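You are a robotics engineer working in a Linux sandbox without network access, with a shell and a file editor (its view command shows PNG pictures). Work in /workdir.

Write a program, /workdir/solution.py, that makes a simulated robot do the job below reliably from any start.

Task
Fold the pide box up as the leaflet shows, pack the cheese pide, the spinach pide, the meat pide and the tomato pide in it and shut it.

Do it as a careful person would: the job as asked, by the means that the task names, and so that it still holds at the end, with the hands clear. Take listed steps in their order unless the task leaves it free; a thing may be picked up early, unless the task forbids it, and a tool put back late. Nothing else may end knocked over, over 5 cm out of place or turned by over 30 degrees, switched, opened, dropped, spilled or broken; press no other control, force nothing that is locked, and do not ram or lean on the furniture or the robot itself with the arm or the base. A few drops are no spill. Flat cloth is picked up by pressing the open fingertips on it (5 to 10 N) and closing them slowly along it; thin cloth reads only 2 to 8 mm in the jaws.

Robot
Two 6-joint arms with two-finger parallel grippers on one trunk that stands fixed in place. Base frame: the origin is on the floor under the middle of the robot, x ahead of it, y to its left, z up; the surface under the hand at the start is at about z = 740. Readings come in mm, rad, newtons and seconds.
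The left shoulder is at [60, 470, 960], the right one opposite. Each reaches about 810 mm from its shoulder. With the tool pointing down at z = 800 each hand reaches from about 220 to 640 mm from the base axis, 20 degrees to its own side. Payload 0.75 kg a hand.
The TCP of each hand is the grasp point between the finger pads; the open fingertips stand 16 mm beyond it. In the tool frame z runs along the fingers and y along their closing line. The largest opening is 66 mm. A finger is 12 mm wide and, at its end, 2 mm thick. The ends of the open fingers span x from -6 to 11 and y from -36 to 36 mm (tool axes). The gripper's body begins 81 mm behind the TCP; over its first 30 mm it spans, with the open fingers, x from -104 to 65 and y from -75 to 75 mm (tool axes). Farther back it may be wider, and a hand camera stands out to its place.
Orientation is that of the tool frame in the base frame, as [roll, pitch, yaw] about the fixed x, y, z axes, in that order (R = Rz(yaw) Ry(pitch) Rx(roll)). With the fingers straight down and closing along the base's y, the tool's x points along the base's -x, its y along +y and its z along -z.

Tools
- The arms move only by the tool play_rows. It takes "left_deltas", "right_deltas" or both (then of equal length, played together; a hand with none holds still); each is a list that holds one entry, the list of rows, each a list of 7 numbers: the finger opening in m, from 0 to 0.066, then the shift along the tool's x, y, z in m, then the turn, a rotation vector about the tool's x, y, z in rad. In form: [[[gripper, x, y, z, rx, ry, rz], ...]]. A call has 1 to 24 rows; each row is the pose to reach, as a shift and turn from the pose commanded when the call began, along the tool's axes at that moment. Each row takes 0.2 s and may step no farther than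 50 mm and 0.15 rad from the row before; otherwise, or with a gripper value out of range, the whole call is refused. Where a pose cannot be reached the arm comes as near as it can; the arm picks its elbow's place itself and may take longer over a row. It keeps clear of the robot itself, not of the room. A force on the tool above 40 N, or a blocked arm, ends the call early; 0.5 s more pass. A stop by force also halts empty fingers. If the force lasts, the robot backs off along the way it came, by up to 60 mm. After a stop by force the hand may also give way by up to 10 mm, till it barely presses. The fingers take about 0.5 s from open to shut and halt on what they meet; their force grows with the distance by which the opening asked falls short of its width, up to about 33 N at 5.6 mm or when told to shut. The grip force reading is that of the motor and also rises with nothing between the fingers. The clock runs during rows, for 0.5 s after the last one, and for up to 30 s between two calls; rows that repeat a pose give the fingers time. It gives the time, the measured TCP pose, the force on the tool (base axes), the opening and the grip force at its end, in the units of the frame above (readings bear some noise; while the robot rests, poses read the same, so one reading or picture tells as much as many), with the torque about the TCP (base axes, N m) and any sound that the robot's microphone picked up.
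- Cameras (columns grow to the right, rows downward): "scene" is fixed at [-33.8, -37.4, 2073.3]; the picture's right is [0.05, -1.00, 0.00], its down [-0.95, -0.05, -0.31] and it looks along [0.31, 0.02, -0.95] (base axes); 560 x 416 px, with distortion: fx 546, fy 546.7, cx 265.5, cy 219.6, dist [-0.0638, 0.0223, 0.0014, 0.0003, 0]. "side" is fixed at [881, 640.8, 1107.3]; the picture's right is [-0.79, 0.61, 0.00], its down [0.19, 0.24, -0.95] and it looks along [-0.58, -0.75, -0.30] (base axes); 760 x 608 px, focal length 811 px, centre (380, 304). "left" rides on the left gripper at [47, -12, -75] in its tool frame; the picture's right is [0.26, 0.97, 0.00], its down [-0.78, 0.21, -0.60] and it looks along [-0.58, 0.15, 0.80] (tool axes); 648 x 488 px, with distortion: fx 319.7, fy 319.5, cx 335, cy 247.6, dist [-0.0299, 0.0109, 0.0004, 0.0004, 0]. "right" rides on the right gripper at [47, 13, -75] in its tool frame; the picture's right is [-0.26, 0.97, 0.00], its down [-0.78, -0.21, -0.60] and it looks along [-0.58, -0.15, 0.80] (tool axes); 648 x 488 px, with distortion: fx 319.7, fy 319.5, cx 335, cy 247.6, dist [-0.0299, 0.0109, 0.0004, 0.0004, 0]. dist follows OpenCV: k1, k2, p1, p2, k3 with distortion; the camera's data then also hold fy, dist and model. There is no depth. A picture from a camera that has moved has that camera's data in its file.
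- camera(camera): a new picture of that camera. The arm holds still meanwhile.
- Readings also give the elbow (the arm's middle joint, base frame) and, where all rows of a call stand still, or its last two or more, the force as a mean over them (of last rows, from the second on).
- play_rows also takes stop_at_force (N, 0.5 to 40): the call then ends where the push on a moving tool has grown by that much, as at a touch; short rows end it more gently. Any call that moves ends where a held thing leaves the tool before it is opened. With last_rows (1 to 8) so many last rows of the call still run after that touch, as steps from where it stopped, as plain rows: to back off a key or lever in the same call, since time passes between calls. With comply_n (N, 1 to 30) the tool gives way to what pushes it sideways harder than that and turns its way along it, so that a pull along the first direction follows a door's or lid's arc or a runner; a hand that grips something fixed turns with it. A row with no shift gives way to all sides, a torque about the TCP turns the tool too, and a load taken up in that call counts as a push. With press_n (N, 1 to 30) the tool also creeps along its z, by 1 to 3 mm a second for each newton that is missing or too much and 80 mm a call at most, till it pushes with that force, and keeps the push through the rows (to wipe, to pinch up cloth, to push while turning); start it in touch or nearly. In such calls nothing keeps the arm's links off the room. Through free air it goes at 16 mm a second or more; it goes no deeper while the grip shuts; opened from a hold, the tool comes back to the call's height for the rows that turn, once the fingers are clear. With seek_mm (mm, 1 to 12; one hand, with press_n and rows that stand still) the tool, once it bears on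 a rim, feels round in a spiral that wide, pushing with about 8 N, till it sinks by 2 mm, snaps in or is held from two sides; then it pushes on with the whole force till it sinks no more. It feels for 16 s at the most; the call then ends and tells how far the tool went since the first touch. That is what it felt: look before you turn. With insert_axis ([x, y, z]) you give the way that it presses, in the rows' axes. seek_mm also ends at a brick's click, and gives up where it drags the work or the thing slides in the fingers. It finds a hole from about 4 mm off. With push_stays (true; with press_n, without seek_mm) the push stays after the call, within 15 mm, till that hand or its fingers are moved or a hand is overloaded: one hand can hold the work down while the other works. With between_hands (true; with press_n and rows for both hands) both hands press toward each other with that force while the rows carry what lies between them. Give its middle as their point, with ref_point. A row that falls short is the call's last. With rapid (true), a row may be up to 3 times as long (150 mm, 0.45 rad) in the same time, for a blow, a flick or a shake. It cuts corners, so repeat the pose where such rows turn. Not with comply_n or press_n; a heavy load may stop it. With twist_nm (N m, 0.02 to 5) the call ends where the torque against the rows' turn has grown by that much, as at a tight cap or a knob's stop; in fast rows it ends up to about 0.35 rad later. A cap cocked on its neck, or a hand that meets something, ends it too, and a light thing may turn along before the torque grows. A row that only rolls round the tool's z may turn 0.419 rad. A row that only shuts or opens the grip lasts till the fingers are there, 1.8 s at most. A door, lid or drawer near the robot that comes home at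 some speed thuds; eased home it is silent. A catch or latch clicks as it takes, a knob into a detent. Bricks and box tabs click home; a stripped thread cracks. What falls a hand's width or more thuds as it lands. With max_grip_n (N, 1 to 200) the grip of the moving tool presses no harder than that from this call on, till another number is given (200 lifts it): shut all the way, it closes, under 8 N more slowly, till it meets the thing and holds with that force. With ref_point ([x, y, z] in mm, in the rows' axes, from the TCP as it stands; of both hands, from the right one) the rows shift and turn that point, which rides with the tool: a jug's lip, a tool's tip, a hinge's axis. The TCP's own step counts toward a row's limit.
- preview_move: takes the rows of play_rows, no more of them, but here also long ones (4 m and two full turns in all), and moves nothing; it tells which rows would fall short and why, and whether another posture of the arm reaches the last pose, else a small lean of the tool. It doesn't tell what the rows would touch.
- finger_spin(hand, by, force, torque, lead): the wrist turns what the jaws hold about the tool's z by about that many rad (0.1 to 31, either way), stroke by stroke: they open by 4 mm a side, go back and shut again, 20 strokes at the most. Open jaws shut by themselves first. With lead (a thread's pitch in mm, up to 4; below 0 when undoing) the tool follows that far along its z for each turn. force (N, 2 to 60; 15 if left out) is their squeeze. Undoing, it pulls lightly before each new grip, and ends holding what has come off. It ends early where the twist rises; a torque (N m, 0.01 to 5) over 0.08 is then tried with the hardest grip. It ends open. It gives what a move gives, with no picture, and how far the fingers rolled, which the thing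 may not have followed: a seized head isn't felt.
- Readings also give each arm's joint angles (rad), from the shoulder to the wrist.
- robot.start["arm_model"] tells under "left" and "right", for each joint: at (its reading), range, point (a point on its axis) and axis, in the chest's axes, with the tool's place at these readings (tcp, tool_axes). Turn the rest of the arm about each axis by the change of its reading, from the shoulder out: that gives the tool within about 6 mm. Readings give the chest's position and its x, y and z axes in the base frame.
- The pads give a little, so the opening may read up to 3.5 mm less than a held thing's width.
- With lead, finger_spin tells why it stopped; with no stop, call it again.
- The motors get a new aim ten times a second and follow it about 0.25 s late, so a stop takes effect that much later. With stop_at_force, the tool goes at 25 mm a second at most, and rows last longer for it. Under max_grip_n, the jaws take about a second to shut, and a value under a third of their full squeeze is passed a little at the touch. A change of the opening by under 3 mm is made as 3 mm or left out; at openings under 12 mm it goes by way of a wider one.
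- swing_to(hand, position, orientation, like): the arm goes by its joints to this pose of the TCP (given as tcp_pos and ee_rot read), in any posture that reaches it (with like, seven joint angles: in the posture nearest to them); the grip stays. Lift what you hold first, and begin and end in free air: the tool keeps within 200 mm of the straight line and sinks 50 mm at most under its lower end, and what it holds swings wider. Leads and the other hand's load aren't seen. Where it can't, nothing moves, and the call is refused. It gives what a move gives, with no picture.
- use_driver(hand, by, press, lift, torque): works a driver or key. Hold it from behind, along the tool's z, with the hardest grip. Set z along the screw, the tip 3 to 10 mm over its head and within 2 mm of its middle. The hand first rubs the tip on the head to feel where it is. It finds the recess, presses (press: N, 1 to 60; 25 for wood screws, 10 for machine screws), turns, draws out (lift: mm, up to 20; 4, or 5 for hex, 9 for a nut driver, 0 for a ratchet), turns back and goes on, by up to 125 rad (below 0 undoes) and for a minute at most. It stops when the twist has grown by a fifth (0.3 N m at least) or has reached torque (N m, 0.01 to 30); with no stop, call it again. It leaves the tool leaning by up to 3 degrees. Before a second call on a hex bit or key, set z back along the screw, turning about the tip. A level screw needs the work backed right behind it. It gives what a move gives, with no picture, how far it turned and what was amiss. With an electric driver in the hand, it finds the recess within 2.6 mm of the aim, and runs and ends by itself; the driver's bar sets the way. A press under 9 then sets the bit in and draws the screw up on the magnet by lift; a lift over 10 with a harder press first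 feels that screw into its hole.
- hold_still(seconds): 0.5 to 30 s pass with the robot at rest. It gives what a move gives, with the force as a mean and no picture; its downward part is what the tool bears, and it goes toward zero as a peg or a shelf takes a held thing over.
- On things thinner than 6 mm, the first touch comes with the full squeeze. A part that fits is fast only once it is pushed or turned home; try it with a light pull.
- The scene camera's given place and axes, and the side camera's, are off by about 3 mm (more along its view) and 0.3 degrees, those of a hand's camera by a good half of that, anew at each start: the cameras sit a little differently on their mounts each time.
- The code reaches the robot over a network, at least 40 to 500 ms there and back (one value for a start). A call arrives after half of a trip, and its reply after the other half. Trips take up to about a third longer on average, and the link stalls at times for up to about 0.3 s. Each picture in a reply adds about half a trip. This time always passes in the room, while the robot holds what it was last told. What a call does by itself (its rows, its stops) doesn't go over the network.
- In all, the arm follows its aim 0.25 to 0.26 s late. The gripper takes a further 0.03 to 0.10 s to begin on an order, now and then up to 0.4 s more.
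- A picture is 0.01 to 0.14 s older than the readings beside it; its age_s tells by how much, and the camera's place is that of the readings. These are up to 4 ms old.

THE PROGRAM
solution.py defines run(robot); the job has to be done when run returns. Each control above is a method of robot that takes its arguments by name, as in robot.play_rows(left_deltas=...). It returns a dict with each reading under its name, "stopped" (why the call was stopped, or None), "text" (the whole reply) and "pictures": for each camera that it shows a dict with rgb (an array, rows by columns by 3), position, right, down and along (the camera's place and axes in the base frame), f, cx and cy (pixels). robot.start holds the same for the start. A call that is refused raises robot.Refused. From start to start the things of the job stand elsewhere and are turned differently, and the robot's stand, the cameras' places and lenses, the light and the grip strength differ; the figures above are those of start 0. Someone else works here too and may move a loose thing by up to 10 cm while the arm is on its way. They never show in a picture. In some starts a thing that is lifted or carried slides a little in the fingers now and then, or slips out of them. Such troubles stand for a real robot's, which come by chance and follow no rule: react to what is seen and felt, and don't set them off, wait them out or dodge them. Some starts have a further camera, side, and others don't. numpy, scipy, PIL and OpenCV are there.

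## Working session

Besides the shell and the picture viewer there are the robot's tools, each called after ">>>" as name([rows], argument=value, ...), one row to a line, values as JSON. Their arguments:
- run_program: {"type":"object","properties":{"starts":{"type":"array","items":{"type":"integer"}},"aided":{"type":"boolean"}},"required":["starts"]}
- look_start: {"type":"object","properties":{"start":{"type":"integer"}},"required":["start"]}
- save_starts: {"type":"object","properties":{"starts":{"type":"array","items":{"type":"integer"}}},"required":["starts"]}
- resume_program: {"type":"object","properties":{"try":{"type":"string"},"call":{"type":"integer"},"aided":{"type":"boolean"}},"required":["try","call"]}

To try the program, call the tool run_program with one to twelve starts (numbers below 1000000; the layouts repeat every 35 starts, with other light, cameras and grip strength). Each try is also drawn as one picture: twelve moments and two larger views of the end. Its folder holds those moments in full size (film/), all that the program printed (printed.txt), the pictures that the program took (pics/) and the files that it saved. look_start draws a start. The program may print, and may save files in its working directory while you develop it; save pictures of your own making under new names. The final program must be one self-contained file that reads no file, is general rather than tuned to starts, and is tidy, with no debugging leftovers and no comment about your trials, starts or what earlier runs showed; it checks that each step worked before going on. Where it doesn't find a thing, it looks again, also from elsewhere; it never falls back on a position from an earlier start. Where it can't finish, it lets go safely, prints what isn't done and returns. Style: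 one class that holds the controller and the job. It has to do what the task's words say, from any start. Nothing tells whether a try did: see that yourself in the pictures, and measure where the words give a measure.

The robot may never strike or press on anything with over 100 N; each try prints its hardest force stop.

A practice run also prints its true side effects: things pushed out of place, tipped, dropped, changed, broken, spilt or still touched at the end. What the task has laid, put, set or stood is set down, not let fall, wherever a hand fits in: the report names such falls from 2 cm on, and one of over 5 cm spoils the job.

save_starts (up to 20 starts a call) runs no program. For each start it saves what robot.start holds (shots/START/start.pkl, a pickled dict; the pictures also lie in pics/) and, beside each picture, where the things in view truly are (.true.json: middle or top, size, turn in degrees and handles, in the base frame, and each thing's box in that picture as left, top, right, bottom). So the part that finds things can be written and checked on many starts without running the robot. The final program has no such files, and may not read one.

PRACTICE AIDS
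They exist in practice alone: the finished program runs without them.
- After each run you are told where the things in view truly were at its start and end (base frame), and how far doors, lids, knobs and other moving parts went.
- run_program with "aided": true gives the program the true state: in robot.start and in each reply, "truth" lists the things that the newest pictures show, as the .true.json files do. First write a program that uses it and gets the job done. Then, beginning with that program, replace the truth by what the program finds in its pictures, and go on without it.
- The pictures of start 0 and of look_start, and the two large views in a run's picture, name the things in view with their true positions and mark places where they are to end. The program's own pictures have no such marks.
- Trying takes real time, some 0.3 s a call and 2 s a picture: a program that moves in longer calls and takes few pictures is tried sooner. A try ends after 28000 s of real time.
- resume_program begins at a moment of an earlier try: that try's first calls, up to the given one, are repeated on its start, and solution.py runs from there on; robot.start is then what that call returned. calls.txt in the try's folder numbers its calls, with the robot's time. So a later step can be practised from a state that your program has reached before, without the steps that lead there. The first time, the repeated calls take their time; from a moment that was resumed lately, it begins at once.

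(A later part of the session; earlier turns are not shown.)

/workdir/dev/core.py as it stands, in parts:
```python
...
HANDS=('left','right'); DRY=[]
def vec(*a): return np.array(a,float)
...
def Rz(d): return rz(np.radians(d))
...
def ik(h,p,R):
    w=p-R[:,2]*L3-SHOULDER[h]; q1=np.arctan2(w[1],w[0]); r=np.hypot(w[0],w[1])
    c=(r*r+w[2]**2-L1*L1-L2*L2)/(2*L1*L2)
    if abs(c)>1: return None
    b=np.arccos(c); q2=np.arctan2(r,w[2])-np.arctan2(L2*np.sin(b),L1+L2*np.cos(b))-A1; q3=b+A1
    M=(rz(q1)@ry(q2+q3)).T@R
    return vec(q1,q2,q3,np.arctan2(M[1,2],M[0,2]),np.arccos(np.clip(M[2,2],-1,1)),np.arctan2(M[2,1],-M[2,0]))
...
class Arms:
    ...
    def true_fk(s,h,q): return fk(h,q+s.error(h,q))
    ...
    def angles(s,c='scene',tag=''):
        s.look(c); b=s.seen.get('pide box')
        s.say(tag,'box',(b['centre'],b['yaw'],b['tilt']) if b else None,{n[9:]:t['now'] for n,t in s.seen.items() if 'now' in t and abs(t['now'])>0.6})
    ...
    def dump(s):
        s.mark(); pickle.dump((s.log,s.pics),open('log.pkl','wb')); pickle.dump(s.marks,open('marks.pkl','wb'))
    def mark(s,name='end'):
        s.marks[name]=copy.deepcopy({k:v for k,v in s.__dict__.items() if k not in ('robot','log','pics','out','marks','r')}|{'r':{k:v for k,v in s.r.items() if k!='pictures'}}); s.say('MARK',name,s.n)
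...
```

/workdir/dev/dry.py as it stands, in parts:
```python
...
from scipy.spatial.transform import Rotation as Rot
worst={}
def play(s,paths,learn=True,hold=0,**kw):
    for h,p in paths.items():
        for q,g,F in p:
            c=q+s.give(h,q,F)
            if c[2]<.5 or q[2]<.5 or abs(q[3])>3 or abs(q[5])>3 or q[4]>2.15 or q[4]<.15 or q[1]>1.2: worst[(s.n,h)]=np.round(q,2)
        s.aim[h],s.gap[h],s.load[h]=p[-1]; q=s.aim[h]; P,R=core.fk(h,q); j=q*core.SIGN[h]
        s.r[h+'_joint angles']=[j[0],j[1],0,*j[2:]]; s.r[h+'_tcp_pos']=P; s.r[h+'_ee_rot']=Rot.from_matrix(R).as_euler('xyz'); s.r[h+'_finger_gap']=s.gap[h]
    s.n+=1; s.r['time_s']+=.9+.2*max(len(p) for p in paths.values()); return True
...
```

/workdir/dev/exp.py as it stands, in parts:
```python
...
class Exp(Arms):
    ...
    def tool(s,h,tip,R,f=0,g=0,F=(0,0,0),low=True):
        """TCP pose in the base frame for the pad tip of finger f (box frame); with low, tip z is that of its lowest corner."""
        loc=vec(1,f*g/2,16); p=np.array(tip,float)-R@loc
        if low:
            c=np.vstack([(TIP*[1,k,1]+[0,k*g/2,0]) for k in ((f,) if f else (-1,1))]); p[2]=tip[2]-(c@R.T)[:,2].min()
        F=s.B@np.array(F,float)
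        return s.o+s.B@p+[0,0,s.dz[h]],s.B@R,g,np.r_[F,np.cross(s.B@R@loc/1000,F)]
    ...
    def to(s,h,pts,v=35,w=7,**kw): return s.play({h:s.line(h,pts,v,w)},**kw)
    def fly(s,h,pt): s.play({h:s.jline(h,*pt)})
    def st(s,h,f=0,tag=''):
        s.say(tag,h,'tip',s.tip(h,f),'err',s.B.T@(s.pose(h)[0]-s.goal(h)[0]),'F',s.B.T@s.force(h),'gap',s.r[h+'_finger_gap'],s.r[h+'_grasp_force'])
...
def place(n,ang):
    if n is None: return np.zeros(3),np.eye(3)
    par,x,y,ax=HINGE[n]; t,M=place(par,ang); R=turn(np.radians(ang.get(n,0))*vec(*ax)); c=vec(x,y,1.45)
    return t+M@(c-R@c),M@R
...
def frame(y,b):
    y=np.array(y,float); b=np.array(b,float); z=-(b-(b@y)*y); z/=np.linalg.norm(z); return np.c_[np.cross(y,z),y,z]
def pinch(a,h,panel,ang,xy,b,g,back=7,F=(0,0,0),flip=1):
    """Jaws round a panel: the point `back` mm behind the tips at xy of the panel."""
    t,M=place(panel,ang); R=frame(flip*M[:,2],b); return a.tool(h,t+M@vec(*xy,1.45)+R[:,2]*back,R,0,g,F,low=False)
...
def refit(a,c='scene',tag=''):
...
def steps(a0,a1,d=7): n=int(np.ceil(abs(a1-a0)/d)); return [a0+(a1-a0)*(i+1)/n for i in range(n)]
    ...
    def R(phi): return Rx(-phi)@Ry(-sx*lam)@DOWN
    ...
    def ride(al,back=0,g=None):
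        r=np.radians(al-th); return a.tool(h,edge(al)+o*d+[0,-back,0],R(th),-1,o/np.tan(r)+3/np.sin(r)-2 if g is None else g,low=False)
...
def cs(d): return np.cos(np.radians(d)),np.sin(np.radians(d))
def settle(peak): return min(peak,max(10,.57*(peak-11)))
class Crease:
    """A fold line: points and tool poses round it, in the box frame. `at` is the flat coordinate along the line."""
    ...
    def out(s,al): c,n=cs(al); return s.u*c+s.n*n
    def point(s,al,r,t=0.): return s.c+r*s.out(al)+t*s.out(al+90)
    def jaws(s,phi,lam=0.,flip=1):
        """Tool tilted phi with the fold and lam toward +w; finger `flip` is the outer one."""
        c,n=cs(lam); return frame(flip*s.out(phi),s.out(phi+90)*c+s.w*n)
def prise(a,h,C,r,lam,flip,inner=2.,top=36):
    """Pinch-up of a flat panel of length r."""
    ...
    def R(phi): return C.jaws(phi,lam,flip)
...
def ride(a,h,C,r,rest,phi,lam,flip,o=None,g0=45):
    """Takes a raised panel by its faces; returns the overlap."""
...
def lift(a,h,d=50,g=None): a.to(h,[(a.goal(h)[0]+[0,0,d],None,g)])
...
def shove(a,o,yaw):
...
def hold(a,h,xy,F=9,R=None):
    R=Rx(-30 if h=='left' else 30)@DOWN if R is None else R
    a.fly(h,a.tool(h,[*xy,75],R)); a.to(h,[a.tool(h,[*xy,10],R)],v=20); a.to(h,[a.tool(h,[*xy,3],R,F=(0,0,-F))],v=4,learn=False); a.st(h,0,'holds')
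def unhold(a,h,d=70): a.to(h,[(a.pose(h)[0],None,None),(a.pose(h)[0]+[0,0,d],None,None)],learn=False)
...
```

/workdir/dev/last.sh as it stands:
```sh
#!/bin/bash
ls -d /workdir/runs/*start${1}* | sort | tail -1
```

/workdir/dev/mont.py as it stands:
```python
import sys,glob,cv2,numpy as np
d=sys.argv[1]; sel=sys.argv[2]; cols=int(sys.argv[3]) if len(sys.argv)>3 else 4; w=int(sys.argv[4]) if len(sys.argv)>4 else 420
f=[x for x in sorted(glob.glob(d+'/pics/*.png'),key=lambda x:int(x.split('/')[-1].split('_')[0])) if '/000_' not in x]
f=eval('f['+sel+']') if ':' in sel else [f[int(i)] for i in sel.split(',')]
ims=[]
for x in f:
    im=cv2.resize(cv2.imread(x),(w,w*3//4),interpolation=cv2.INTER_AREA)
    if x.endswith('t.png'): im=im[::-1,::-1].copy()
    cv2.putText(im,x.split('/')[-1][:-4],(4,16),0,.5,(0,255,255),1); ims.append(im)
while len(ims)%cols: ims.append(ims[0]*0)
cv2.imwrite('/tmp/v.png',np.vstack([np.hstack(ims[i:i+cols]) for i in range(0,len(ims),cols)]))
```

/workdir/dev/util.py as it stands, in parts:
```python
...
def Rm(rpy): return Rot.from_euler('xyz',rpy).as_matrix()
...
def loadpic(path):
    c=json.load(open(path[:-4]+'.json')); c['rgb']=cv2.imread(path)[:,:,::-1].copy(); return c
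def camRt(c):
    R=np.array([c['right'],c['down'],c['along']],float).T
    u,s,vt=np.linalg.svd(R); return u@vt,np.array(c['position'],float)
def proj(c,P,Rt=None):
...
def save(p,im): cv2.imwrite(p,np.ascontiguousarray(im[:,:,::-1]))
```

>>> resume_program(try="030_start25", call=22, aided=true)

```text
start 25: the program ran to its end; ended at 87 s after 29 calls; force stops 2, the hardest at 47 N; side effects: none; picture: runs/031_start25/film.png
truly, at the start (base frame, mm): pide box middle [354.0, -22.0, 741.0], turned 13.0 degrees; cheese pide middle [562.0, -204.0, 763.0], turned 90.0 degrees; pide box inside top [353.0, -21.0, 743.0], turned 13.0 degrees; spinach pide middle [569.0, -50.0, 762.0], turned 85.0 degrees; meat pide middle [576.0, 103.0, 762.0], turned 89.0 degrees; tomato pide middle [584.0, 257.0, 763.0], turned 84.0 degrees; pide box wall top middle [385.0, -157.0, 741.0], turned to -0.0 degrees (shut 90.0, open 0.0); pide box inner wall middle [392.0, -183.0, 741.0], turned to -0.0 degrees (shut 90.0, open 0.0); pide box front wall middle [379.0, -130.0, 741.0], turned to -0.0 degrees (shut 90.0, open 0.0); pide box left front ear middle [248.0, -163.0, 741.0], turned to -0.0 degrees (shut 90.0, open 0.0); pide box right front ear middle [511.0, -101.0, 741.0], turned to -0.0 degrees (shut 90.0, open 0.0); pide box left side middle [222.0, -53.0, 741.0], turned to 0.0 degrees (shut 90.0, open 0.0); pide box back wall middle [328.0, 86.0, 741.0], turned to -0.0 degrees (shut 90.0, open 0.0); pide box right side middle [486.0, 9.0, 741.0], turned to 0.0 degrees (shut 90.0, open 0.0); pide box lid middle [304.0, 188.0, 741.0], turned to 0.0 degrees (shut 90.0, open 0.0); pide box right back ear middle [460.0, 116.0, 741.0], turned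 to 0.0 degrees (shut 90.0, open 0.0)
truly, at the end (base frame, mm): pide box middle [381.0, -35.0, 742.0], turned 5.0 degrees; cheese pide middle [576.0, -205.0, 763.0], turned 91.0 degrees; pide box inside top [381.0, -34.0, 743.0], turned 5.0 degrees; spinach pide middle [583.0, -51.0, 762.0], turned 85.0 degrees; meat pide middle [589.0, 103.0, 762.0], turned 90.0 degrees; tomato pide middle [595.0, 257.0, 763.0], turned 85.0 degrees; pide box left front ear middle [273.0, -157.0, 765.0], turned to -7.7 degrees (shut 90.0, open 0.0); pide box right side middle [517.0, -24.0, 742.0], turned to 0.5 degrees (shut 90.0, open 0.0); pide box front wall middle [391.0, -146.0, 742.0], turned to 0.2 degrees (shut 90.0, open 0.0); pide box right front ear middle [526.0, -136.0, 742.0], turned to 1.0 degrees (shut 90.0, open 0.0); pide box wall top middle [393.0, -173.0, 742.0], turned to 0.1 degrees (shut 90.0, open 0.0); pide box inner wall middle [396.0, -200.0, 742.0], turned to 1.1 degrees (shut 90.0, open 0.0); pide box left side middle [267.0, -45.0, 765.0], turned to 81.5 degrees (shut 90.0, open 0.0); pide box back wall middle [372.0, 75.0, 742.0], turned to -0.2 degrees (shut 90.0, open 0.0); pide box right back ear middle [507.0, 86.0, 742.0], turned to 0.7 degrees (shut 90.0, open 0.0); pide board middle [586.0, 26.0, 746.0], turned 88.0 degrees
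truly, parts that move: pide box wall top turns from 90 (shut) to 0 (open) degrees: -0 at the start, -0 to 0.7 on the way, 0.1 at the end; pide box inner wall turns from 90 (shut) to 0 (open) degrees: -0 at the start, -0 to 1.2 on the way, 1.1 at the end; pide box front wall turns from 90 (shut) to 0 (open) degrees: -0 at the start, -0 to 1.7 on the way, 0.2 at the end; pide box left front ear turns from 90 (shut) to 0 (open) degrees: -0 at the start, -43.9 to 55.7 on the way, -7.7 at the end; pide box right front ear turns from 90 (shut) to 0 (open) degrees: -0 at the start, -0 to 2.3 on the way, 1 at the end; pide box left side turns from 90 (shut) to 0 (open) degrees: 0 at the start, -0.1 to 150.2 on the way, 81.5 at the end; pide box back wall turns from 90 (shut) to 0 (open) degrees: -0 at the start, -1.4 to 0.1 on the way, -0.2 at the end; pide box right side turns from 90 (shut) to 0 (open) degrees: 0 at the start, 0 to 0.5 on the way, 0.5 at the end
```

```bash
cd /workdir; cat $(dev/last.sh 25)/out.txt; python3 dev/mont.py runs/031_start25 : 4 400
```

```text
[25 38s] before left front ear right tip [-137.46 -145.61    3.58] err [-1.49  0.28 -0.48] F [-2.54  0.46 -0.57] gap 44.9 0.1
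[26 42s] pinched right tip [-135.53 -111.09   38.38] err [ 0.44  0.16 -0.56] F [ 1.67 -0.97 -2.92] gap 2.3 8.5
[27 45s] 40 right tip [-103.76 -116.02   42.52] err [2.1  0.34 2.1 ] F [-5.52 -4.55  5.4 ] gap 2.3 13.2
[28 45s]  box ([365.0, -52.0, 741.0], 6.0, 0) {'left front ear': 46.1, 'right front ear': 0.7, 'left side': 38.7}
[29 49s] 85 right tip [-108.83 -131.17   21.97] err [3.94 1.69 3.03] F [-0.9  -0.46  1.46] gap 2.5 13.7
[30 49s]  box ([365.0, -52.0, 741.0], 6.0, 0) {'right front ear': 0.7, 'left side': 81.5}
[32 52s] 132 right tip [ -95.55 -133.98   16.52] err [ 4.06 -1.15  2.17] F [-0.98 -4.33  6.38] gap 2.1 24.3
[33 52s]  box ([365.0, -52.0, 741.0], 6.0, 0) {'right front ear': 0.7, 'left side': 130.1}
[36 57s] raised box ([365.0, -52.0, 741.0], 6.0, 0) {'left front ear': 8.8, 'right front ear': 0.7, 'left side': 67.2}
[36 57s]    fit [365.17 -52.12] 6.2 11 0.7
[36 57s] MARK raisedleft side 36
[39 66s] behind left side right tip [-141.27  -39.23   32.61] err [-0.39  0.74  1.42] F [ 0.09  1.56 -1.08] gap 0.0 18.6
[40 70s]    !! stopped in row 17 (right hand): the force on the tool passed its limit at 40 N (the readings are from after the stop); the commanded pose is now the measured one []
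[40 70s] flat right tip [-80.64 -40.47  22.41] err [0.46 0.21 0.09] F [0.26 0.26 4.45] gap 0.0 18.4
[41 70s]  box ([366.0, -52.0, 741.0], 6.0, 0) {'left side': 150.2, 'left front ear': -43.9, 'right front ear': 0.9, 'wall top': 0.7, 'left back ear': -43.4, 'right back ear': 0.7, 'inner wall': 1.2}
[44 75s] rest box ([371.0, -51.0, 741.0], 5.0, 0) {'left side': 81.5, 'left front ear': -14.1, 'right front ear': 1.3, 'wall top': 0.7, 'right back ear': 0.7, 'inner wall': 1.2}
[44 75s]    fit [371.37 -50.73] 5.4 11 0.6
[44 75s] MARK wall 44
[46 80s] behind left front ear right tip [-127.48 -112.18   45.73] err [ 1.34  2.66 11.24] F [ -8.03 -11.32  29.28] gap 0.0 18.1
[47 82s]    !! stopped in row 2 (right hand): the force on the tool passed its limit at 47 N (the readings are from after the stop); the commanded pose is now the measured one []
[47 82s] flat right tip [-126.15 -111.43   46.26] err [-0.41 -0.12 -0.24] F [-0.53 -1.46  5.96] gap 0.0 18.9
[48 82s]  box ([374.0, -48.0, 743.0], 5.0, 1) {'left front ear': -8.6, 'front wall': 1.7, 'right front ear': 2.2, 'left side': 77.8, 'wall top': 0.7, 'back wall': -1.4, 'inner wall': 1.2, 'right back ear': 0.7}
[51 86s] rest box ([381.0, -35.0, 742.0], 5.0, 0) {'left front ear': -7.7, 'right front ear': 1.0, 'inner wall': 1.1, 'left side': 81.5, 'right back ear': 0.7}
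[51 86s]    fit [381.52 -35.42] 4.9 11 0.5
[51 86s] MARK ear 51
[51 86s] MARK end 51
```

View /workdir/runs/031_start25/film.png

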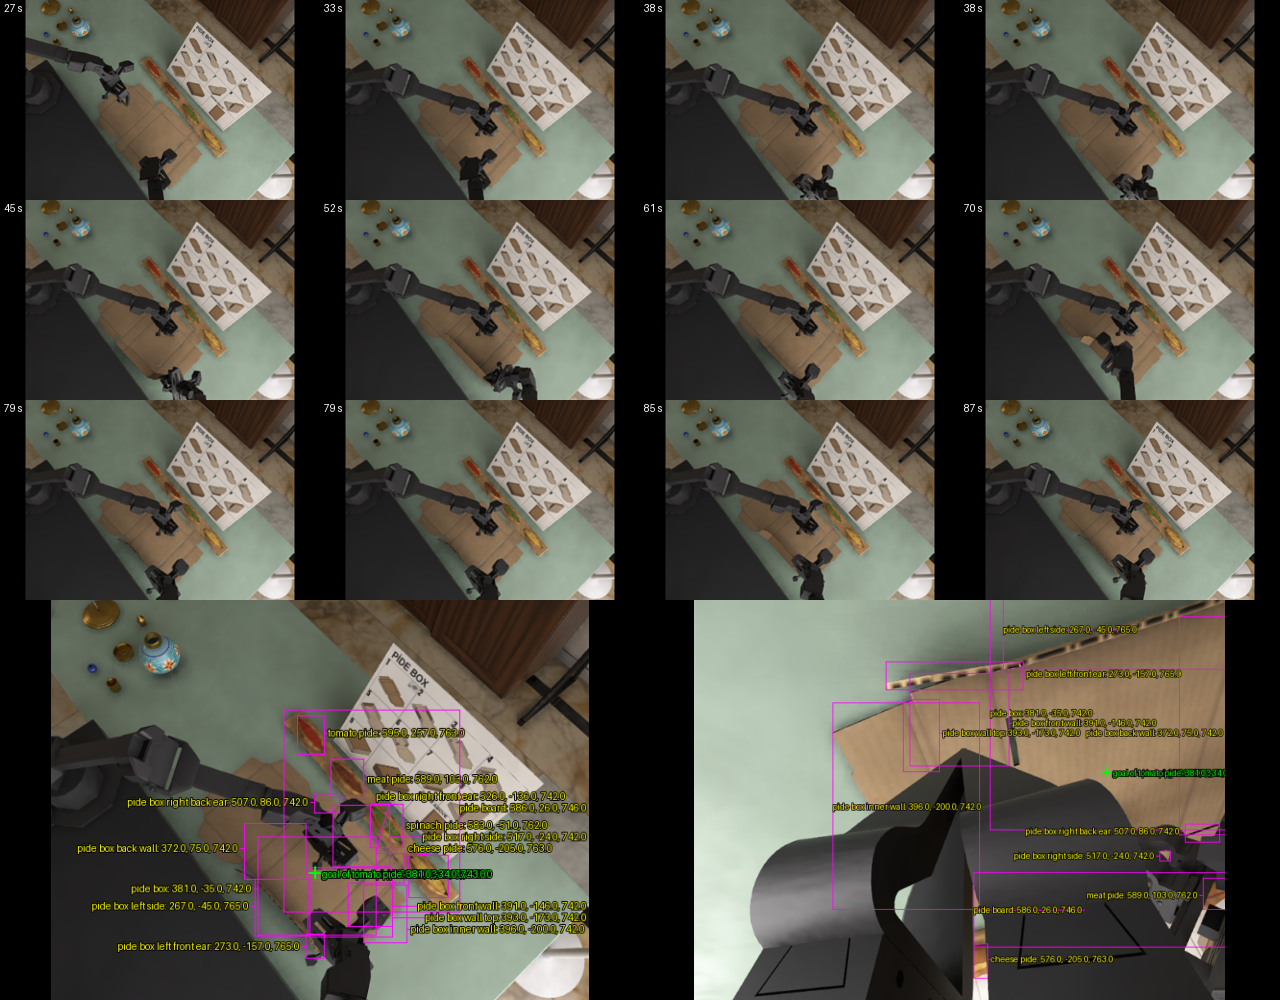

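```bash
cd /workdir; cat >> dev/exp.py <<'EOF'

def side_names(sx,end='front'): n='left' if sx<0 else 'right'; return n+' side',f'{n} {end} ear'
def turn_ear(a,h,sx,end,w0,e0,flip,peak=158,w=82,near=False):
    W,E=side_names(sx,end); r=45 if end=='front' else 41
    def pt(e,g=0,wp=w,up=0):
        C=Crease(E,{W:wp},sx*141); D=Crease(E,{W:w}); b=Crease(W).out(w)
        return a.tool(h,C.point(e,r)+up*b,frame(flip*D.out(e+90),b),0,g,low=False)
    if not near: a.fly(h,pt(e0,30,w0,45))
    a.to(h,[pt(e0,26,w0,4),pt(e0,26,w0)],v=15); a.st(h,0,'round '+E)
    a.to(h,[pt(e0,0,w0),pt(e0,0,w0),pt(e0+8)]+[pt(e) for e in steps(e0+8,peak,8)],w=8.3,learn=False); a.st(h,0,peak); a.angles(h); r0=settle(peak)
    a.to(h,[pt(e) for e in steps(peak,r0+2,8)]+[pt(r0+2,16),pt(r0+2,16),pt(r0+2,16,w,40)],w=8.3,learn=False); refit(a,h,'turned'); a.mark(E)
def raise_wall4(a,h,sx,lean=18,over=136,emax=55):
    W,E=side_names(sx); lam=lean*sx
    lift(a,h,15,66); C=Crease(E,{},sx*136); o=ride(a,h,C,59.5,14,emax-90,lam,-1)
    P=(sx*(136-6*cs(lean)[1]),-142.6+o-6)
    def pt(w,e=None,g=0,F=0):
        e=np.interp(w,[0,35,85],[emax,emax-5,0]) if e is None else e; c,n=cs(np.interp(w,[0,85],[-lean,60])); t,M=place(E,{E:e,W:w})
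        return pinch(a,h,E,{E:e,W:w},P,M@vec(sx*n,-c,0),g,back=6,F=F*Crease(W).out(w+90+e*.7))
    a.to(h,[pt(w,F=5) for w in steps(0,85,5)],learn=False,max_grip_n=16); a.st(h,0,85); a.angles(h)
    a.to(h,[pt(w,0) for w in steps(85,over,6)],learn=False,max_grip_n=200); a.st(h,0,over); a.angles(h); r=settle(over)
    a.to(h,[pt(w,0) for w in steps(over,r+6)]+[pt(r+6,0,25)],learn=False,hold=1); refit(a,h,'raised'); a.mark('raised'+W)
    turn_ear(a,h,sx,'front',r,8,1,near=True)
def carry(a,h,sx,o,yaw,Y=-40,w=70):
    W,E=side_names(sx); C=Crease(W,{},Y); flip=sx
    def pt(g,up=0): return a.tool(h,C.point(w,30)+up*C.out(w+8),C.jaws(w+8-90,15*sx,-flip),0,g,low=False)
    a.fly(h,pt(36,45)); a.to(h,[pt(36)],v=15); a.to(h,[pt(0),pt(0)],learn=False); a.st(h,0,'wall')
    a.o=vec(*o,740); a.B=Rz(yaw); a.to(h,[pt(0)],v=10,w=2); a.to(h,[pt(36),pt(36),pt(36,45)],learn=False); refit(a,h,'carried')
EOF
cat > solution.py <<'EOF'
import sys; sys.path.insert(0,'/workdir/dev')
from exp import *
def run(robot):
    a=Exp(robot)
    try:
        L,h='left','right'
        shove(a,(310,-65),4); a.mark('dragged')
        hold(a,L,(-30,-10)); 
        prise(a,h,Crease('right front ear',{},131),59.5,10,-1); a.mark('prised')
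        raise_wall4(a,h,1); unhold(a,L); a.mark('far')
        carry(a,h,1,(345,-65),4); a.mark('carried')
        hold(a,L,(30,-10)); 
        prise(a,h,Crease('left front ear',{},-131),59.5,-12,-1); a.mark('prised2')
        raise_wall4(a,h,-1); a.mark('near')
    finally: a.dump()
EOF
python3 dev/dry.py 25; cat /tmp/dry/out.txt | grep -v MARK | cut -c1-120 | head -60
```

```text
time 128.9 calls 55
(22, 'right') [0.66 0.57 2.4  3.07 0.7  2.06]
(52, 'right') [0.93 0.2  2.52 0.88 0.08 1.46]
[3 6s]  left tip [-10.   110.     3.75] err [0. 0. 0.] F [-0.28 -0.55  0.51] gap 0.0 0.0
[3 6s]  right tip [-10.   -90.     3.75] err [ 0.  0. -0.] F [-0.01 -0.38  0.26] gap 0.0 0.1
[8 15s] holds left tip [-30.   -10.     3.75] err [-0. -0.  0.] F [-0.11 -0.76  0.41] gap 0.0 0.0
[11 21s]  right tip [ 131.   -146.1     9.04] err [-0.  0.  0.] F [ 0.08 -0.34  0.29] gap 66.0 0.1
[12 22s] outer right tip [ 131.   -146.1     1.04] err [0. 0. 0.] F [ 0.08 -0.34  0.29] gap 66.0 0.1
[13 24s] inner right tip [131.   -81.1    3.89] err [0. 0. 0.] F [ 0.09 -0.35  0.3 ] gap 66.0 0.1
[14 25s] level right tip [131.   -81.1    3.87] err [-0. -0.  0.] F [ 0.08 -0.35  0.3 ] gap 66.0 0.1
[14 25s] phi -2.086543844012265 outer above table 0.446719353906019 dz -1.0658141036401503e-14
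[15 27s] squeezed right tip [131.   -81.1    3.87] err [0. 0. 0.] F [ 0.08 -0.35  0.3 ] gap 56.55284315123063 0.1
[16 29s] 36 right tip [131.   -81.1    4.54] err [ 0.  0. -0.] F [ 0.13 -0.32  0.34] gap 55.30456573566899 0.1
[17 32s] released right tip [131.   -81.1    4.19] err [-0.  0.  0.] F [ 0.11 -0.34  0.32] gap 65.07105643456276 0.1
[20 37s] before right front ear right tip [ 136.   -145.95    4.05] err [ 0.  0. -0.] F [ 0.03 -0.36  0.29] gap 45.0 0.1
[21 41s] pinched right tip [ 136.   -111.21   38.99] err [-0. -0. -0.] F [ 0.05 -0.35  0.27] gap 0.0 0.1
[22 46s] 85 right tip [ 113.02 -132.97   18.83] err [ 0. -0.  0.] F [ 0.08 -0.33  0.25] gap 0.0 0.1
[23 49s] 136 right tip [  98.95 -132.97   13.57] err [ 0. -0.  0.] F [ 0.07 -0.29  0.25] gap 0.0 0.1
[25 55s] round right front ear right tip [ 115.05 -127.66   31.4 ] err [-0. -0.  0.] F [ 0.08 -0.37  0.29] gap 26.0 0.1
[26 60s] 158 right tip [ 98.91 -41.38  33.01] err [-0.  0.  0.] F [ 0.06 -0.41  0.28] gap 0.0 0.1
[31 72s] wall right tip [121.76 -40.    29.64] err [ 0. -0.  0.] F [ 0.05 -0.41  0.27] gap 0.0 0.1
[36 80s] holds left tip [ 30.   -10.     3.75] err [ 0.  0. -0.] F [-0.1  -0.76  0.41] gap 0.0 0.0
[39 86s]  right tip [-131.   -146.1     9.21] err [ 0.  0. -0.] F [ 0.04 -0.42  0.25] gap 66.0 0.1
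[40 88s] outer right tip [-131.   -146.1     1.21] err [0. 0. 0.] F [ 0.04 -0.42  0.26] gap 66.0 0.1
[41 89s] inner right tip [-131.    -81.1     4.07] err [-0.  0. -0.] F [ 0.04 -0.44  0.27] gap 66.0 0.1
[42 90s] level right tip [-131.    -81.1     4.04] err [0. 0. 0.] F [ 0.04 -0.43  0.27] gap 66.0 0.1
[42 90s] phi -2.0876464639685843 outer above table 0.4467009521320051 dz 2.4868995751603507e-14
[43 92s] squeezed right tip [-131.    -81.1     4.04] err [0. 0. 0.] F [ 0.04 -0.44  0.27] gap 56.55284315123063 0.1
[44 95s] 36 right tip [-131.    -81.1     4.69] err [-0. -0.  0.] F [ 0.06 -0.48  0.33] gap 55.30456573566899 0.1
[45 97s] released right tip [-131.    -81.1     4.36] err [-0.  0.  0.] F [ 0.05 -0.46  0.3 ] gap 65.07105643456276 0.1
[48 103s] before left front ear right tip [-136.   -145.95    4.05] err [0. 0. 0.] F [ 0.07 -0.36  0.15] gap 45.0 0.1
[49 106s] pinched right tip [-136.   -111.21   38.99] err [-0. -0.  0.] F [ 0.06 -0.38  0.17] gap 0.0 0.1
[50 112s] 85 right tip [-113.02 -132.97   18.83] err [ 0.  0. -0.] F [ 0.03 -0.39  0.21] gap 0.0 0.1
[51 115s] 136 right tip [ -98.95 -132.97   13.57] err [0. 0. 0.] F [ 0.04 -0.38  0.19] gap 0.0 0.1
[53 120s] round left front ear right tip [-115.05 -127.66   31.4 ] err [-0.  0. -0.] F [ 0.04 -0.42  0.28] gap 26.0 0.1
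[54 125s] 158 right tip [-98.91 -41.38  33.01] err [ 0.  0. -0.] F [ 0.05 -0.45  0.28] gap 0.0 0.1
```

```bash
cd /workdir; python3 - <<'EOF'
import re
s=open('dev/exp.py').read()
i=s.index('def raise_wall4'); j=s.index('def carry')
s=s[:i]+'''def raise_wall4(a,h,sx,lean=18,over=136,emax=55):
    W,E=side_names(sx); lam=lean*sx
    lift(a,h,15,66); C=Crease(E,{},sx*136); o=ride(a,h,C,59.5,14,emax-90,lam,-1)
    P=(sx*(136-6*cs(lean)[1]),-142.6+o-6)
    def pt(w,e,g=0,F=0):
        c,n=cs(np.interp(w,[0,80],[-lean,90]) if e==emax else 90); t,M=place(E,{E:e,W:w})
        return pinch(a,h,E,{E:e,W:w},P,M@vec(sx*n,-c,0),g,back=6,F=F*Crease(W).out(w+90+e*.7))
    a.to(h,[pt(w,emax,F=5) for w in steps(0,80,5)],learn=False,max_grip_n=16); a.st(h,0,80); a.angles(h)
    a.to(h,[pt(80+(emax-e)/5,e) for e in steps(emax,0,7)]+[pt(w,0) for w in steps(91,over,6)],learn=False,max_grip_n=200); a.st(h,0,over); a.angles(h); r=settle(over)
    a.to(h,[pt(w,0) for w in steps(over,r+6)]+[pt(r+6,0,25)],learn=False,hold=1); refit(a,h,'raised'); a.mark('raised'+W)
    turn_ear(a,h,sx,'front',r,8,1,near=True)
'''+s[j:]
open('dev/exp.py','w').write(s)
s=open('dev/dry.py').read()
s=s.replace("or q[4]<.15 or","or q[4]<.25 or").replace("        s.aim[h],s.gap[h],s.load[h]=p[-1]; q=","""            P,R=s.true_fk(h,q); G=np.array([[x*(1-t)+X*t,y*(g/2+2+30*t),16-97*t] for t in np.linspace(0,1,12) for x,X in ((-4,-20),(6,20)) for y in (-1,1)]+[[x,y,z] for x in (-104,65) for y in (-30,30) for z in (-81,-111)]+[[x,y,z] for x in (-15,15) for y in (-75,75) for z in (-81,-111)])@R.T+P
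            d=np.hypot(np.clip(G[:,0]-178,0,None),np.clip(G[:,2]-838,0,None)).min()
            if d<min(25,near.get((s.n,h),99)): near[(s.n,h)]=d
        s.aim[h],s.gap[h],s.load[h]=p[-1]; q=""").replace("worst={}","worst={}; near={}")
s+="print('stand',{k:round(v) for k,v in near.items()})\n"
open('dev/dry.py','w').write(s)
EOF
sed -i 's/131),59.5,10,-1)/131),59.5,0,-1)/; s/raise_wall4(a,h,1)/raise_wall4(a,h,1,0)/; s/hold(a,L,(-30,-10))/hold(a,L,(-30,10))/; s/hold(a,L,(30,-10))/hold(a,L,(30,10))/' solution.py; python3 dev/dry.py 25;  grep MARK /tmp/dry/out.txt
```

```text
time 129.3 calls 55
(49, 'right') [0.87 0.23 2.36 0.55 0.24 0.81]
(51, 'right') [ 1.11  0.28  2.36 -0.48  0.39  3.04]
stand {(38, 'right'): 20, (39, 'right'): 12, (40, 'right'): 13, (41, 'right'): 13, (42, 'right'): 13, (43, 'right'): 0, (44, 'right'): 0, (45, 'right'): 16, (47, 'right'): 16, (48, 'right'): 15, (49, 'right'): 20, (50, 'right'): 14, (51, 'right'): 0, (52, 'right'): 6, (53, 'right'): 19, (54, 'right'): 22}
[5 10s] MARK dragged 5
[17 31s] MARK prised 17
[24 53s] MARK raisedright side 24
[27 63s] MARK right front ear 27
[28 65s] MARK far 28
[33 75s] MARK carried 33
[45 97s] MARK prised2 45
[52 119s] MARK raisedleft side 52
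[55 129s] MARK left front ear 55
[55 129s] MARK near 55
```

```bash
cd /workdir; python3 - <<'EOF'
import sys; sys.path.insert(0,'dev')
from util import *
ims=[]
for s in range(35):
    f=f'shots/{s}/pics/000_side.png'
    if not os.path.exists(f): continue
    c=loadpic(f); st=pickle.load(open(f'shots/{s}/start.pkl','rb'))
    for h in ('left','right'):
        p=np.array(st[h+'_tcp_pos']); R=Rm(st[h+'_ee_rot']); uv=proj(c,p+R@[0,0,-70]); Rc,t=camRt(c)
        if 110<uv[0]<650 and 110<uv[1]<500: 
            d=R.T@(t-p); print(s,h,uv,(d/np.linalg.norm(d)),np.linalg.norm(d))
EOF
```

```text
3 right [372.22 111.86] [ 0.27 -0.96 -0.11] 663.0116891880564
5 right [460.31 307.18] [ 0.45 -0.19 -0.88] 842.1653103755818
9 left [413.92 140.72] [-0.55  0.82 -0.17] 712.7486513491273
10 left [203.03 391.48] [ 0.27 -0.02 -0.96] 746.0320703562281
10 right [430.38 180.51] [ 0.19  0.36 -0.91] 803.8457812292105
12 left [218.97 115.67] [ 0.3  -0.93 -0.21] 1056.8519527351027
13 left [281.5  350.14] [ 0.31  0.07 -0.95] 792.0741947570315
13 right [565.46 179.71] [ 0.26  0.47 -0.84] 868.5259351337759
14 right [226.31 184.48] [-0.54  0.84 -0.1 ] 1354.5226280871057
17 left [427.22 133.57] [-0.06 -0.99 -0.1 ] 1865.685584443424
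17 right [365.73 113.47] [-0.14 -0.98 -0.12] 996.3006373580215
18 right [227.12 175.32] [-0.55  0.78 -0.31] 1561.0511234421501
21 right [334.63 170.92] [ 0.13 -0.93 -0.35] 662.3621516964869
27 left [344.28 110.65] [ 0.27  0.96 -0.05] 722.221115725648
27 right [418.19 138.44] [ 0.18  0.98 -0.07] 1077.6201278743827
29 right [434.   162.05] [ 0.42 -0.89 -0.18] 627.3682650564976
32 left [402.86 142.8 ] [-0.27 -0.93 -0.25] 1302.5168751306062
32 right [305.34 161.83] [-0.37 -0.89 -0.27] 1022.1752589453531
33 left [307.39 368.76] [ 0.22  0.03 -0.98] 701.9073015719382
33 right [491.75 218.13] [ 0.24  0.33 -0.91] 757.1015651813168
34 right [355.25 164.47] [ 0.24 -0.95 -0.19] 707.8115427145844
```

```bash
cd /workdir; python3 - <<'EOF'
import sys; sys.path.insert(0,'dev')
from util import *
ims=[]
for s,h in ((3,'right'),(21,'right'),(29,'right'),(27,'left')):
    c=loadpic(f'shots/{s}/pics/000_side.png'); st=pickle.load(open(f'shots/{s}/start.pkl','rb'))
    p=np.array(st[h+'_tcp_pos']); R=Rm(st[h+'_ee_rot'])
    X,Z=np.meshgrid(np.arange(-130,130,.7),np.arange(-260,40,.7)); P=np.stack([X,X*0,Z],-1)@R.T+p
    uv=proj(c,P).astype(np.float32); im=cv2.remap(c['rgb'],uv[...,0],uv[...,1],cv2.INTER_CUBIC); im=(255*(im/255.)**.6).astype(np.uint8)
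    for x in (-104,0,65): im[::6,int((x+130)/.7)]=(255,0,0)
    for z in (16,-81,-111,-200): im[int((z+260)/.7),::6]=(255,0,0)
    ims.append(im)
save('/tmp/v.png',np.hstack(ims))
EOF
```

```text
(no output)
```

View /tmp/v.png

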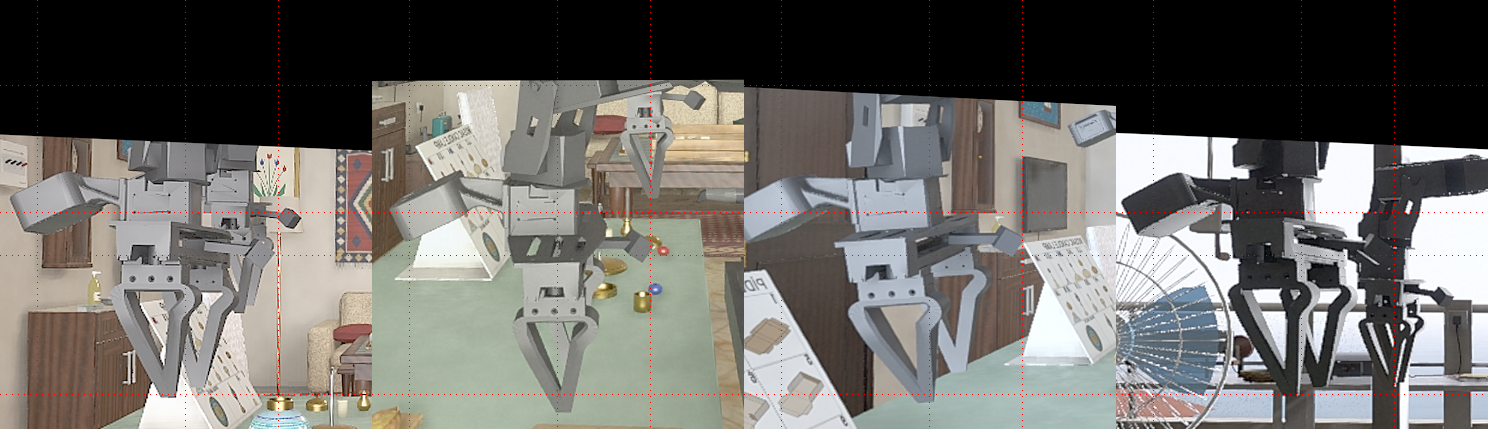

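```bash
cd /workdir; python3 - <<'EOF'
s=open('dev/dry.py').read()
i=s.index('G=np.array('); j=s.index('@R.T+P')
s=s[:i]+"G=np.array([[x*(1-t)+X*t,y*(g/2+2+20*t),16-62*t] for t in np.linspace(0,1,8) for x,X in ((-4,-30),(6,18)) for y in (-1,1)]+[[x,y,z] for x in (-104,-55) for y in (-22,22) for z in (-98,-135)]+[[x,y,z] for x in (45,65) for y in (-24,24) for z in (-76,-95)]+[[x,y,z] for x in (-30,14) for y in (-max(52,42+g/2),max(52,42+g/2)) for z in (-70,-105)])"+s[j:]
s=s.replace("abs(q[3])>3 or abs(q[5])>3","abs(q[3])>2.8 or abs(q[5])>2.8")
open('dev/dry.py','w').write(s)
s=open('dev/exp.py').read()
s=s.replace("[-lean,90]) if e==emax else 90)","[-lean,fin]) if e==emax else fin)").replace("def raise_wall4(a,h,sx,lean=18,over=136,emax=55):","def raise_wall4(a,h,sx,lean=18,fin=90,over=136,emax=55):")
s=s.replace("for w in steps(over,r+6)]+[pt(r+6,0,25)],learn=False,hold=1); refit(a,h,'raised'); a.mark('raised'+W)\n    turn_ear","for w in steps(over,84)]+[pt(84,0,8),pt(80,0,22)],learn=False,hold=1); refit(a,h,'raised'); a.mark('raised'+W)\n    turn_ear")
open('dev/exp.py','w').write(s)
EOF
sed -i 's/-131),59.5,-12,-1)/-131),59.5,-20,-1)/; s/raise_wall4(a,h,-1)/raise_wall4(a,h,-1,20,68)/' solution.py; python3 dev/dry.py 25;  grep MARK /tmp/dry/out.txt
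```

```text
time 129.50000000000003 calls 55
(51, 'right') [0.89 0.23 2.56 1.85 0.11 0.53]
(52, 'right') [0.99 0.21 2.43 0.   0.21 2.4 ]
stand {(39, 'right'): 22, (40, 'right'): 21, (41, 'right'): 20, (42, 'right'): 20, (43, 'right'): 9, (44, 'right'): 10, (45, 'right'): 22, (47, 'right'): 17, (48, 'right'): 17, (49, 'right'): 24, (50, 'right'): 17, (51, 'right'): 0, (52, 'right'): 0, (53, 'right'): 11, (54, 'right'): 18}
[5 10s] MARK dragged 5
[17 31s] MARK prised 17
[24 53s] MARK raisedright side 24
[27 63s] MARK right front ear 27
[28 65s] MARK far 28
[33 75s] MARK carried 33
[45 97s] MARK prised2 45
[52 119s] MARK raisedleft side 52
[55 130s] MARK left front ear 55
[55 130s] MARK near 55
```

```bash
cd /workdir; cat > /tmp/scan.py <<'EOF'
import sys; sys.path.insert(0,'/workdir/dev')
from exp import *
class A(Exp):
    def __init__(s,o,y): s.o=vec(*o,740); s.B=Rz(y); s.dz={h:0 for h in HANDS}
for cy in (-100,-65,-30):
  for fin in (90,84,78,72):
    a=A((345,cy),4); W,E=side_names(-1); h='right'; sx=-1; P=(-134,-137); Q=[]
    def pt(w,e):
        c,n=cs(np.interp(w,[0,85],[-20,fin]) if e==55 else fin); t,M=place(E,{E:e,W:w}); return pinch(a,h,E,{E:e,W:w},P,M@vec(sx*n,-c,0),0,back=6)
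    for p in [pt(w,55) for w in steps(0,85,5)]+[pt(85+(55-e)/7,e) for e in steps(55,0)]+[pt(w,0) for w in steps(93,136)]: Q.append(ik(h,*p[:2]))
    Q=np.array(Q); print(cy,fin,'q5 min %.2f at %d q4 %.2f %.2f q6 %.2f %.2f'%(Q[:,4].min(),Q[:,4].argmin(),Q[:,3].min(),Q[:,3].max(),Q[:,5].min(),np.unwrap(Q[:,5]).max()))
EOF
python3 /tmp/scan.py
```

```text
-100 90 q5 min 0.37 at 11 q4 -0.12 1.20 q6 -0.54 2.30
-100 84 q5 min 0.45 at 12 q4 0.08 1.17 q6 -0.53 2.10
-100 78 q5 min 0.42 at 24 q4 0.25 1.14 q6 -0.53 1.81
-100 72 q5 min 0.40 at 24 q4 0.39 1.11 q6 -0.52 1.68
-65 90 q5 min 0.38 at 11 q4 -0.12 1.23 q6 -0.46 2.38
-65 84 q5 min 0.45 at 11 q4 0.07 1.20 q6 -0.46 2.20
-65 78 q5 min 0.45 at 24 q4 0.24 1.17 q6 -0.45 1.94
-65 72 q5 min 0.40 at 24 q4 0.38 1.15 q6 -0.45 1.74
-30 90 q5 min 0.39 at 10 q4 -0.11 1.23 q6 -0.38 2.44
-30 84 q5 min 0.46 at 10 q4 0.06 1.21 q6 -0.37 2.29
-30 78 q5 min 0.48 at 24 q4 0.22 1.19 q6 -0.37 2.07
-30 72 q5 min 0.41 at 24 q4 0.37 1.17 q6 -0.37 1.80
```

```bash
cd /workdir; python3 - <<'EOF'
s=open('dev/exp.py').read()
i=s.index('def raise_wall4'); j=s.index('def carry')
s=s[:i]+'''def raise_wall4(a,h,sx,lean=18,fin=90,over=136,emax=55,peak=162):
    W,E=side_names(sx); lam=lean*sx
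    lift(a,h,15,66); C=Crease(E,{},sx*136); o=ride(a,h,C,59.5,14,emax-90,lam,-1)
    P=(sx*(136-6*cs(lean)[1]),-142.6+o-6)
    def pt(w,e,g=0,F=0,b=fin,up=0):
        c,n=cs(b); t,M=place(E,{E:e,W:w})
        return pinch(a,h,E,{E:e,W:w},P,M@vec(sx*n,-c,0),g,back=6-up,F=F*Crease(W).out(w+90+e*.7))
    a.to(h,[pt(w,emax,F=5,b=np.interp(w,[0,85],[-lean,fin])) for w in steps(0,85,5)],learn=False,max_grip_n=16); a.st(h,0,85); a.angles(h)
    a.to(h,[pt(85+(emax-e)/7,e) for e in steps(emax,0,7)]+[pt(w,0) for w in steps(93,over,6)],learn=False,max_grip_n=200); a.st(h,0,over); a.angles(h)
    a.to(h,[pt(w,0) for w in steps(over,90)]+[pt(max(84,90-e/8),e) for e in steps(0,peak,8)],w=8.3,learn=False); a.st(h,0,peak); a.angles(h); r=settle(peak)
    a.to(h,[pt(84,e) for e in steps(peak,r+2,8)]+[pt(84,r+2,16),pt(84,r+2,16),pt(84,r+2,16,up=45)],w=8.3,learn=False); refit(a,h,'raised'); a.mark('raised'+W)
'''+s[j:]
open('dev/exp.py','w').write(s)
EOF
sed -i 's/raise_wall4(a,h,-1,20,68)/raise_wall4(a,h,-1,20,84)/' solution.py; python3 dev/dry.py 25;  grep MARK /tmp/dry/out.txt
```

```text
time 120.70000000000002 calls 51
stand {(37, 'right'): 22, (38, 'right'): 21, (39, 'right'): 20, (40, 'right'): 20, (41, 'right'): 9, (42, 'right'): 10, (43, 'right'): 22, (45, 'right'): 17, (46, 'right'): 17, (47, 'right'): 24, (48, 'right'): 21, (49, 'right'): 13, (50, 'right'): 21}
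[5 10s] MARK dragged 5
[17 31s] MARK prised 17
[25 59s] MARK raisedright side 25
[26 61s] MARK far 26
[31 71s] MARK carried 31
[43 93s] MARK prised2 43
[51 121s] MARK raisedleft side 51
[51 121s] MARK near 51
```

>>> run_program(starts=[25], aided=true)

```text
start 25: the program ran to its end; ended at 124 s after 68 calls; force stops 0; side effects: pide box is still touched; picture: runs/032_start25/film.png
truly, at the start (base frame, mm): pide box middle [354.0, -22.0, 741.0], turned 13.0 degrees; cheese pide middle [562.0, -204.0, 763.0], turned 90.0 degrees; pide box inside top [353.0, -21.0, 743.0], turned 13.0 degrees; spinach pide middle [569.0, -50.0, 762.0], turned 85.0 degrees; meat pide middle [576.0, 103.0, 762.0], turned 89.0 degrees; tomato pide middle [584.0, 257.0, 763.0], turned 84.0 degrees; pide box wall top middle [385.0, -157.0, 741.0], turned to -0.0 degrees (shut 90.0, open 0.0); pide box inner wall middle [392.0, -183.0, 741.0], turned to -0.0 degrees (shut 90.0, open 0.0); pide box front wall middle [379.0, -130.0, 741.0], turned to -0.0 degrees (shut 90.0, open 0.0); pide box left front ear middle [248.0, -163.0, 741.0], turned to -0.0 degrees (shut 90.0, open 0.0); pide box right front ear middle [511.0, -101.0, 741.0], turned to -0.0 degrees (shut 90.0, open 0.0); pide box left side middle [222.0, -53.0, 741.0], turned to 0.0 degrees (shut 90.0, open 0.0); pide box back wall middle [328.0, 86.0, 741.0], turned to -0.0 degrees (shut 90.0, open 0.0); pide box right side middle [486.0, 9.0, 741.0], turned to 0.0 degrees (shut 90.0, open 0.0); pide box lid middle [304.0, 188.0, 741.0], turned to 0.0 degrees (shut 90.0, open 0.0); pide box right back ear middle [460.0, 116.0, 741.0], turned to 0.0 degrees (shut 90.0, open 0.0)
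truly, at the end (base frame, mm): pide box middle [330.0, -62.0, 741.0], turned 7.0 degrees; cheese pide middle [562.0, -204.0, 763.0], turned 90.0 degrees; pide box inside top [330.0, -60.0, 743.0], turned 7.0 degrees; spinach pide middle [569.0, -50.0, 762.0], turned 85.0 degrees; meat pide middle [576.0, 103.0, 762.0], turned 89.0 degrees; tomato pide middle [584.0, 257.0, 763.0], turned 84.0 degrees; pide box back wall middle [316.0, 48.0, 741.0], turned to 0.0 degrees (shut 90.0, open 0.0); pide box right side middle [465.0, -45.0, 741.0], turned to 0.0 degrees (shut 90.0, open 0.0); pide box front wall middle [344.0, -172.0, 742.0], turned to 0.1 degrees (shut 90.0, open 0.0); pide box left front ear middle [210.0, -191.0, 742.0], turned to -0.0 degrees (shut 90.0, open 0.0); pide box wall top middle [348.0, -199.0, 742.0], turned to 0.0 degrees (shut 90.0, open 0.0); pide box inner wall middle [351.0, -226.0, 742.0], turned to 0.0 degrees (shut 90.0, open 0.0); pide box right back ear middle [451.0, 64.0, 742.0], turned to 0.2 degrees (shut 90.0, open 0.0); pide box left side middle [196.0, -79.0, 742.0], turned to 0.1 degrees (shut 90.0, open 0.0); pide box right front ear middle [479.0, -157.0, 742.0], turned to 0.1 degrees (shut 90.0, open 0.0); pide box left back ear middle [182.0, 30.0, 742.0], turned to 0.1 degrees (shut 90.0, open 0.0)
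truly, parts that move: pide box wall top turns from 90 (shut) to 0 (open) degrees: -0 at the start, -0 to 0.1 on the way, 0 at the end; pide box inner wall turns from 90 (shut) to 0 (open) degrees: -0 at the start, -0 to -0 on the way, 0 at the end; pide box front wall turns from 90 (shut) to 0 (open) degrees: -0 at the start, -0 to 0.1 on the way, 0.1 at the end; pide box left front ear turns from 90 (shut) to 0 (open) degrees: -0 at the start, -0.2 to -0 on the way, -0 at the end; pide box right front ear turns from 90 (shut) to 0 (open) degrees: -0 at the start, -0.2 to 0.1 on the way, 0.1 at the end; pide box left side turns from 90 (shut) to 0 (open) degrees: 0 at the start, 0 to 0.2 on the way, 0.1 at the end; pide box back wall turns from 90 (shut) to 0 (open) degrees: -0 at the start, -0 to 0.1 on the way, 0 at the end; pide box right side turns from 90 (shut) to 0 (open) degrees: 0 at the start, 0 to 0.2 on the way, 0 at the end
```

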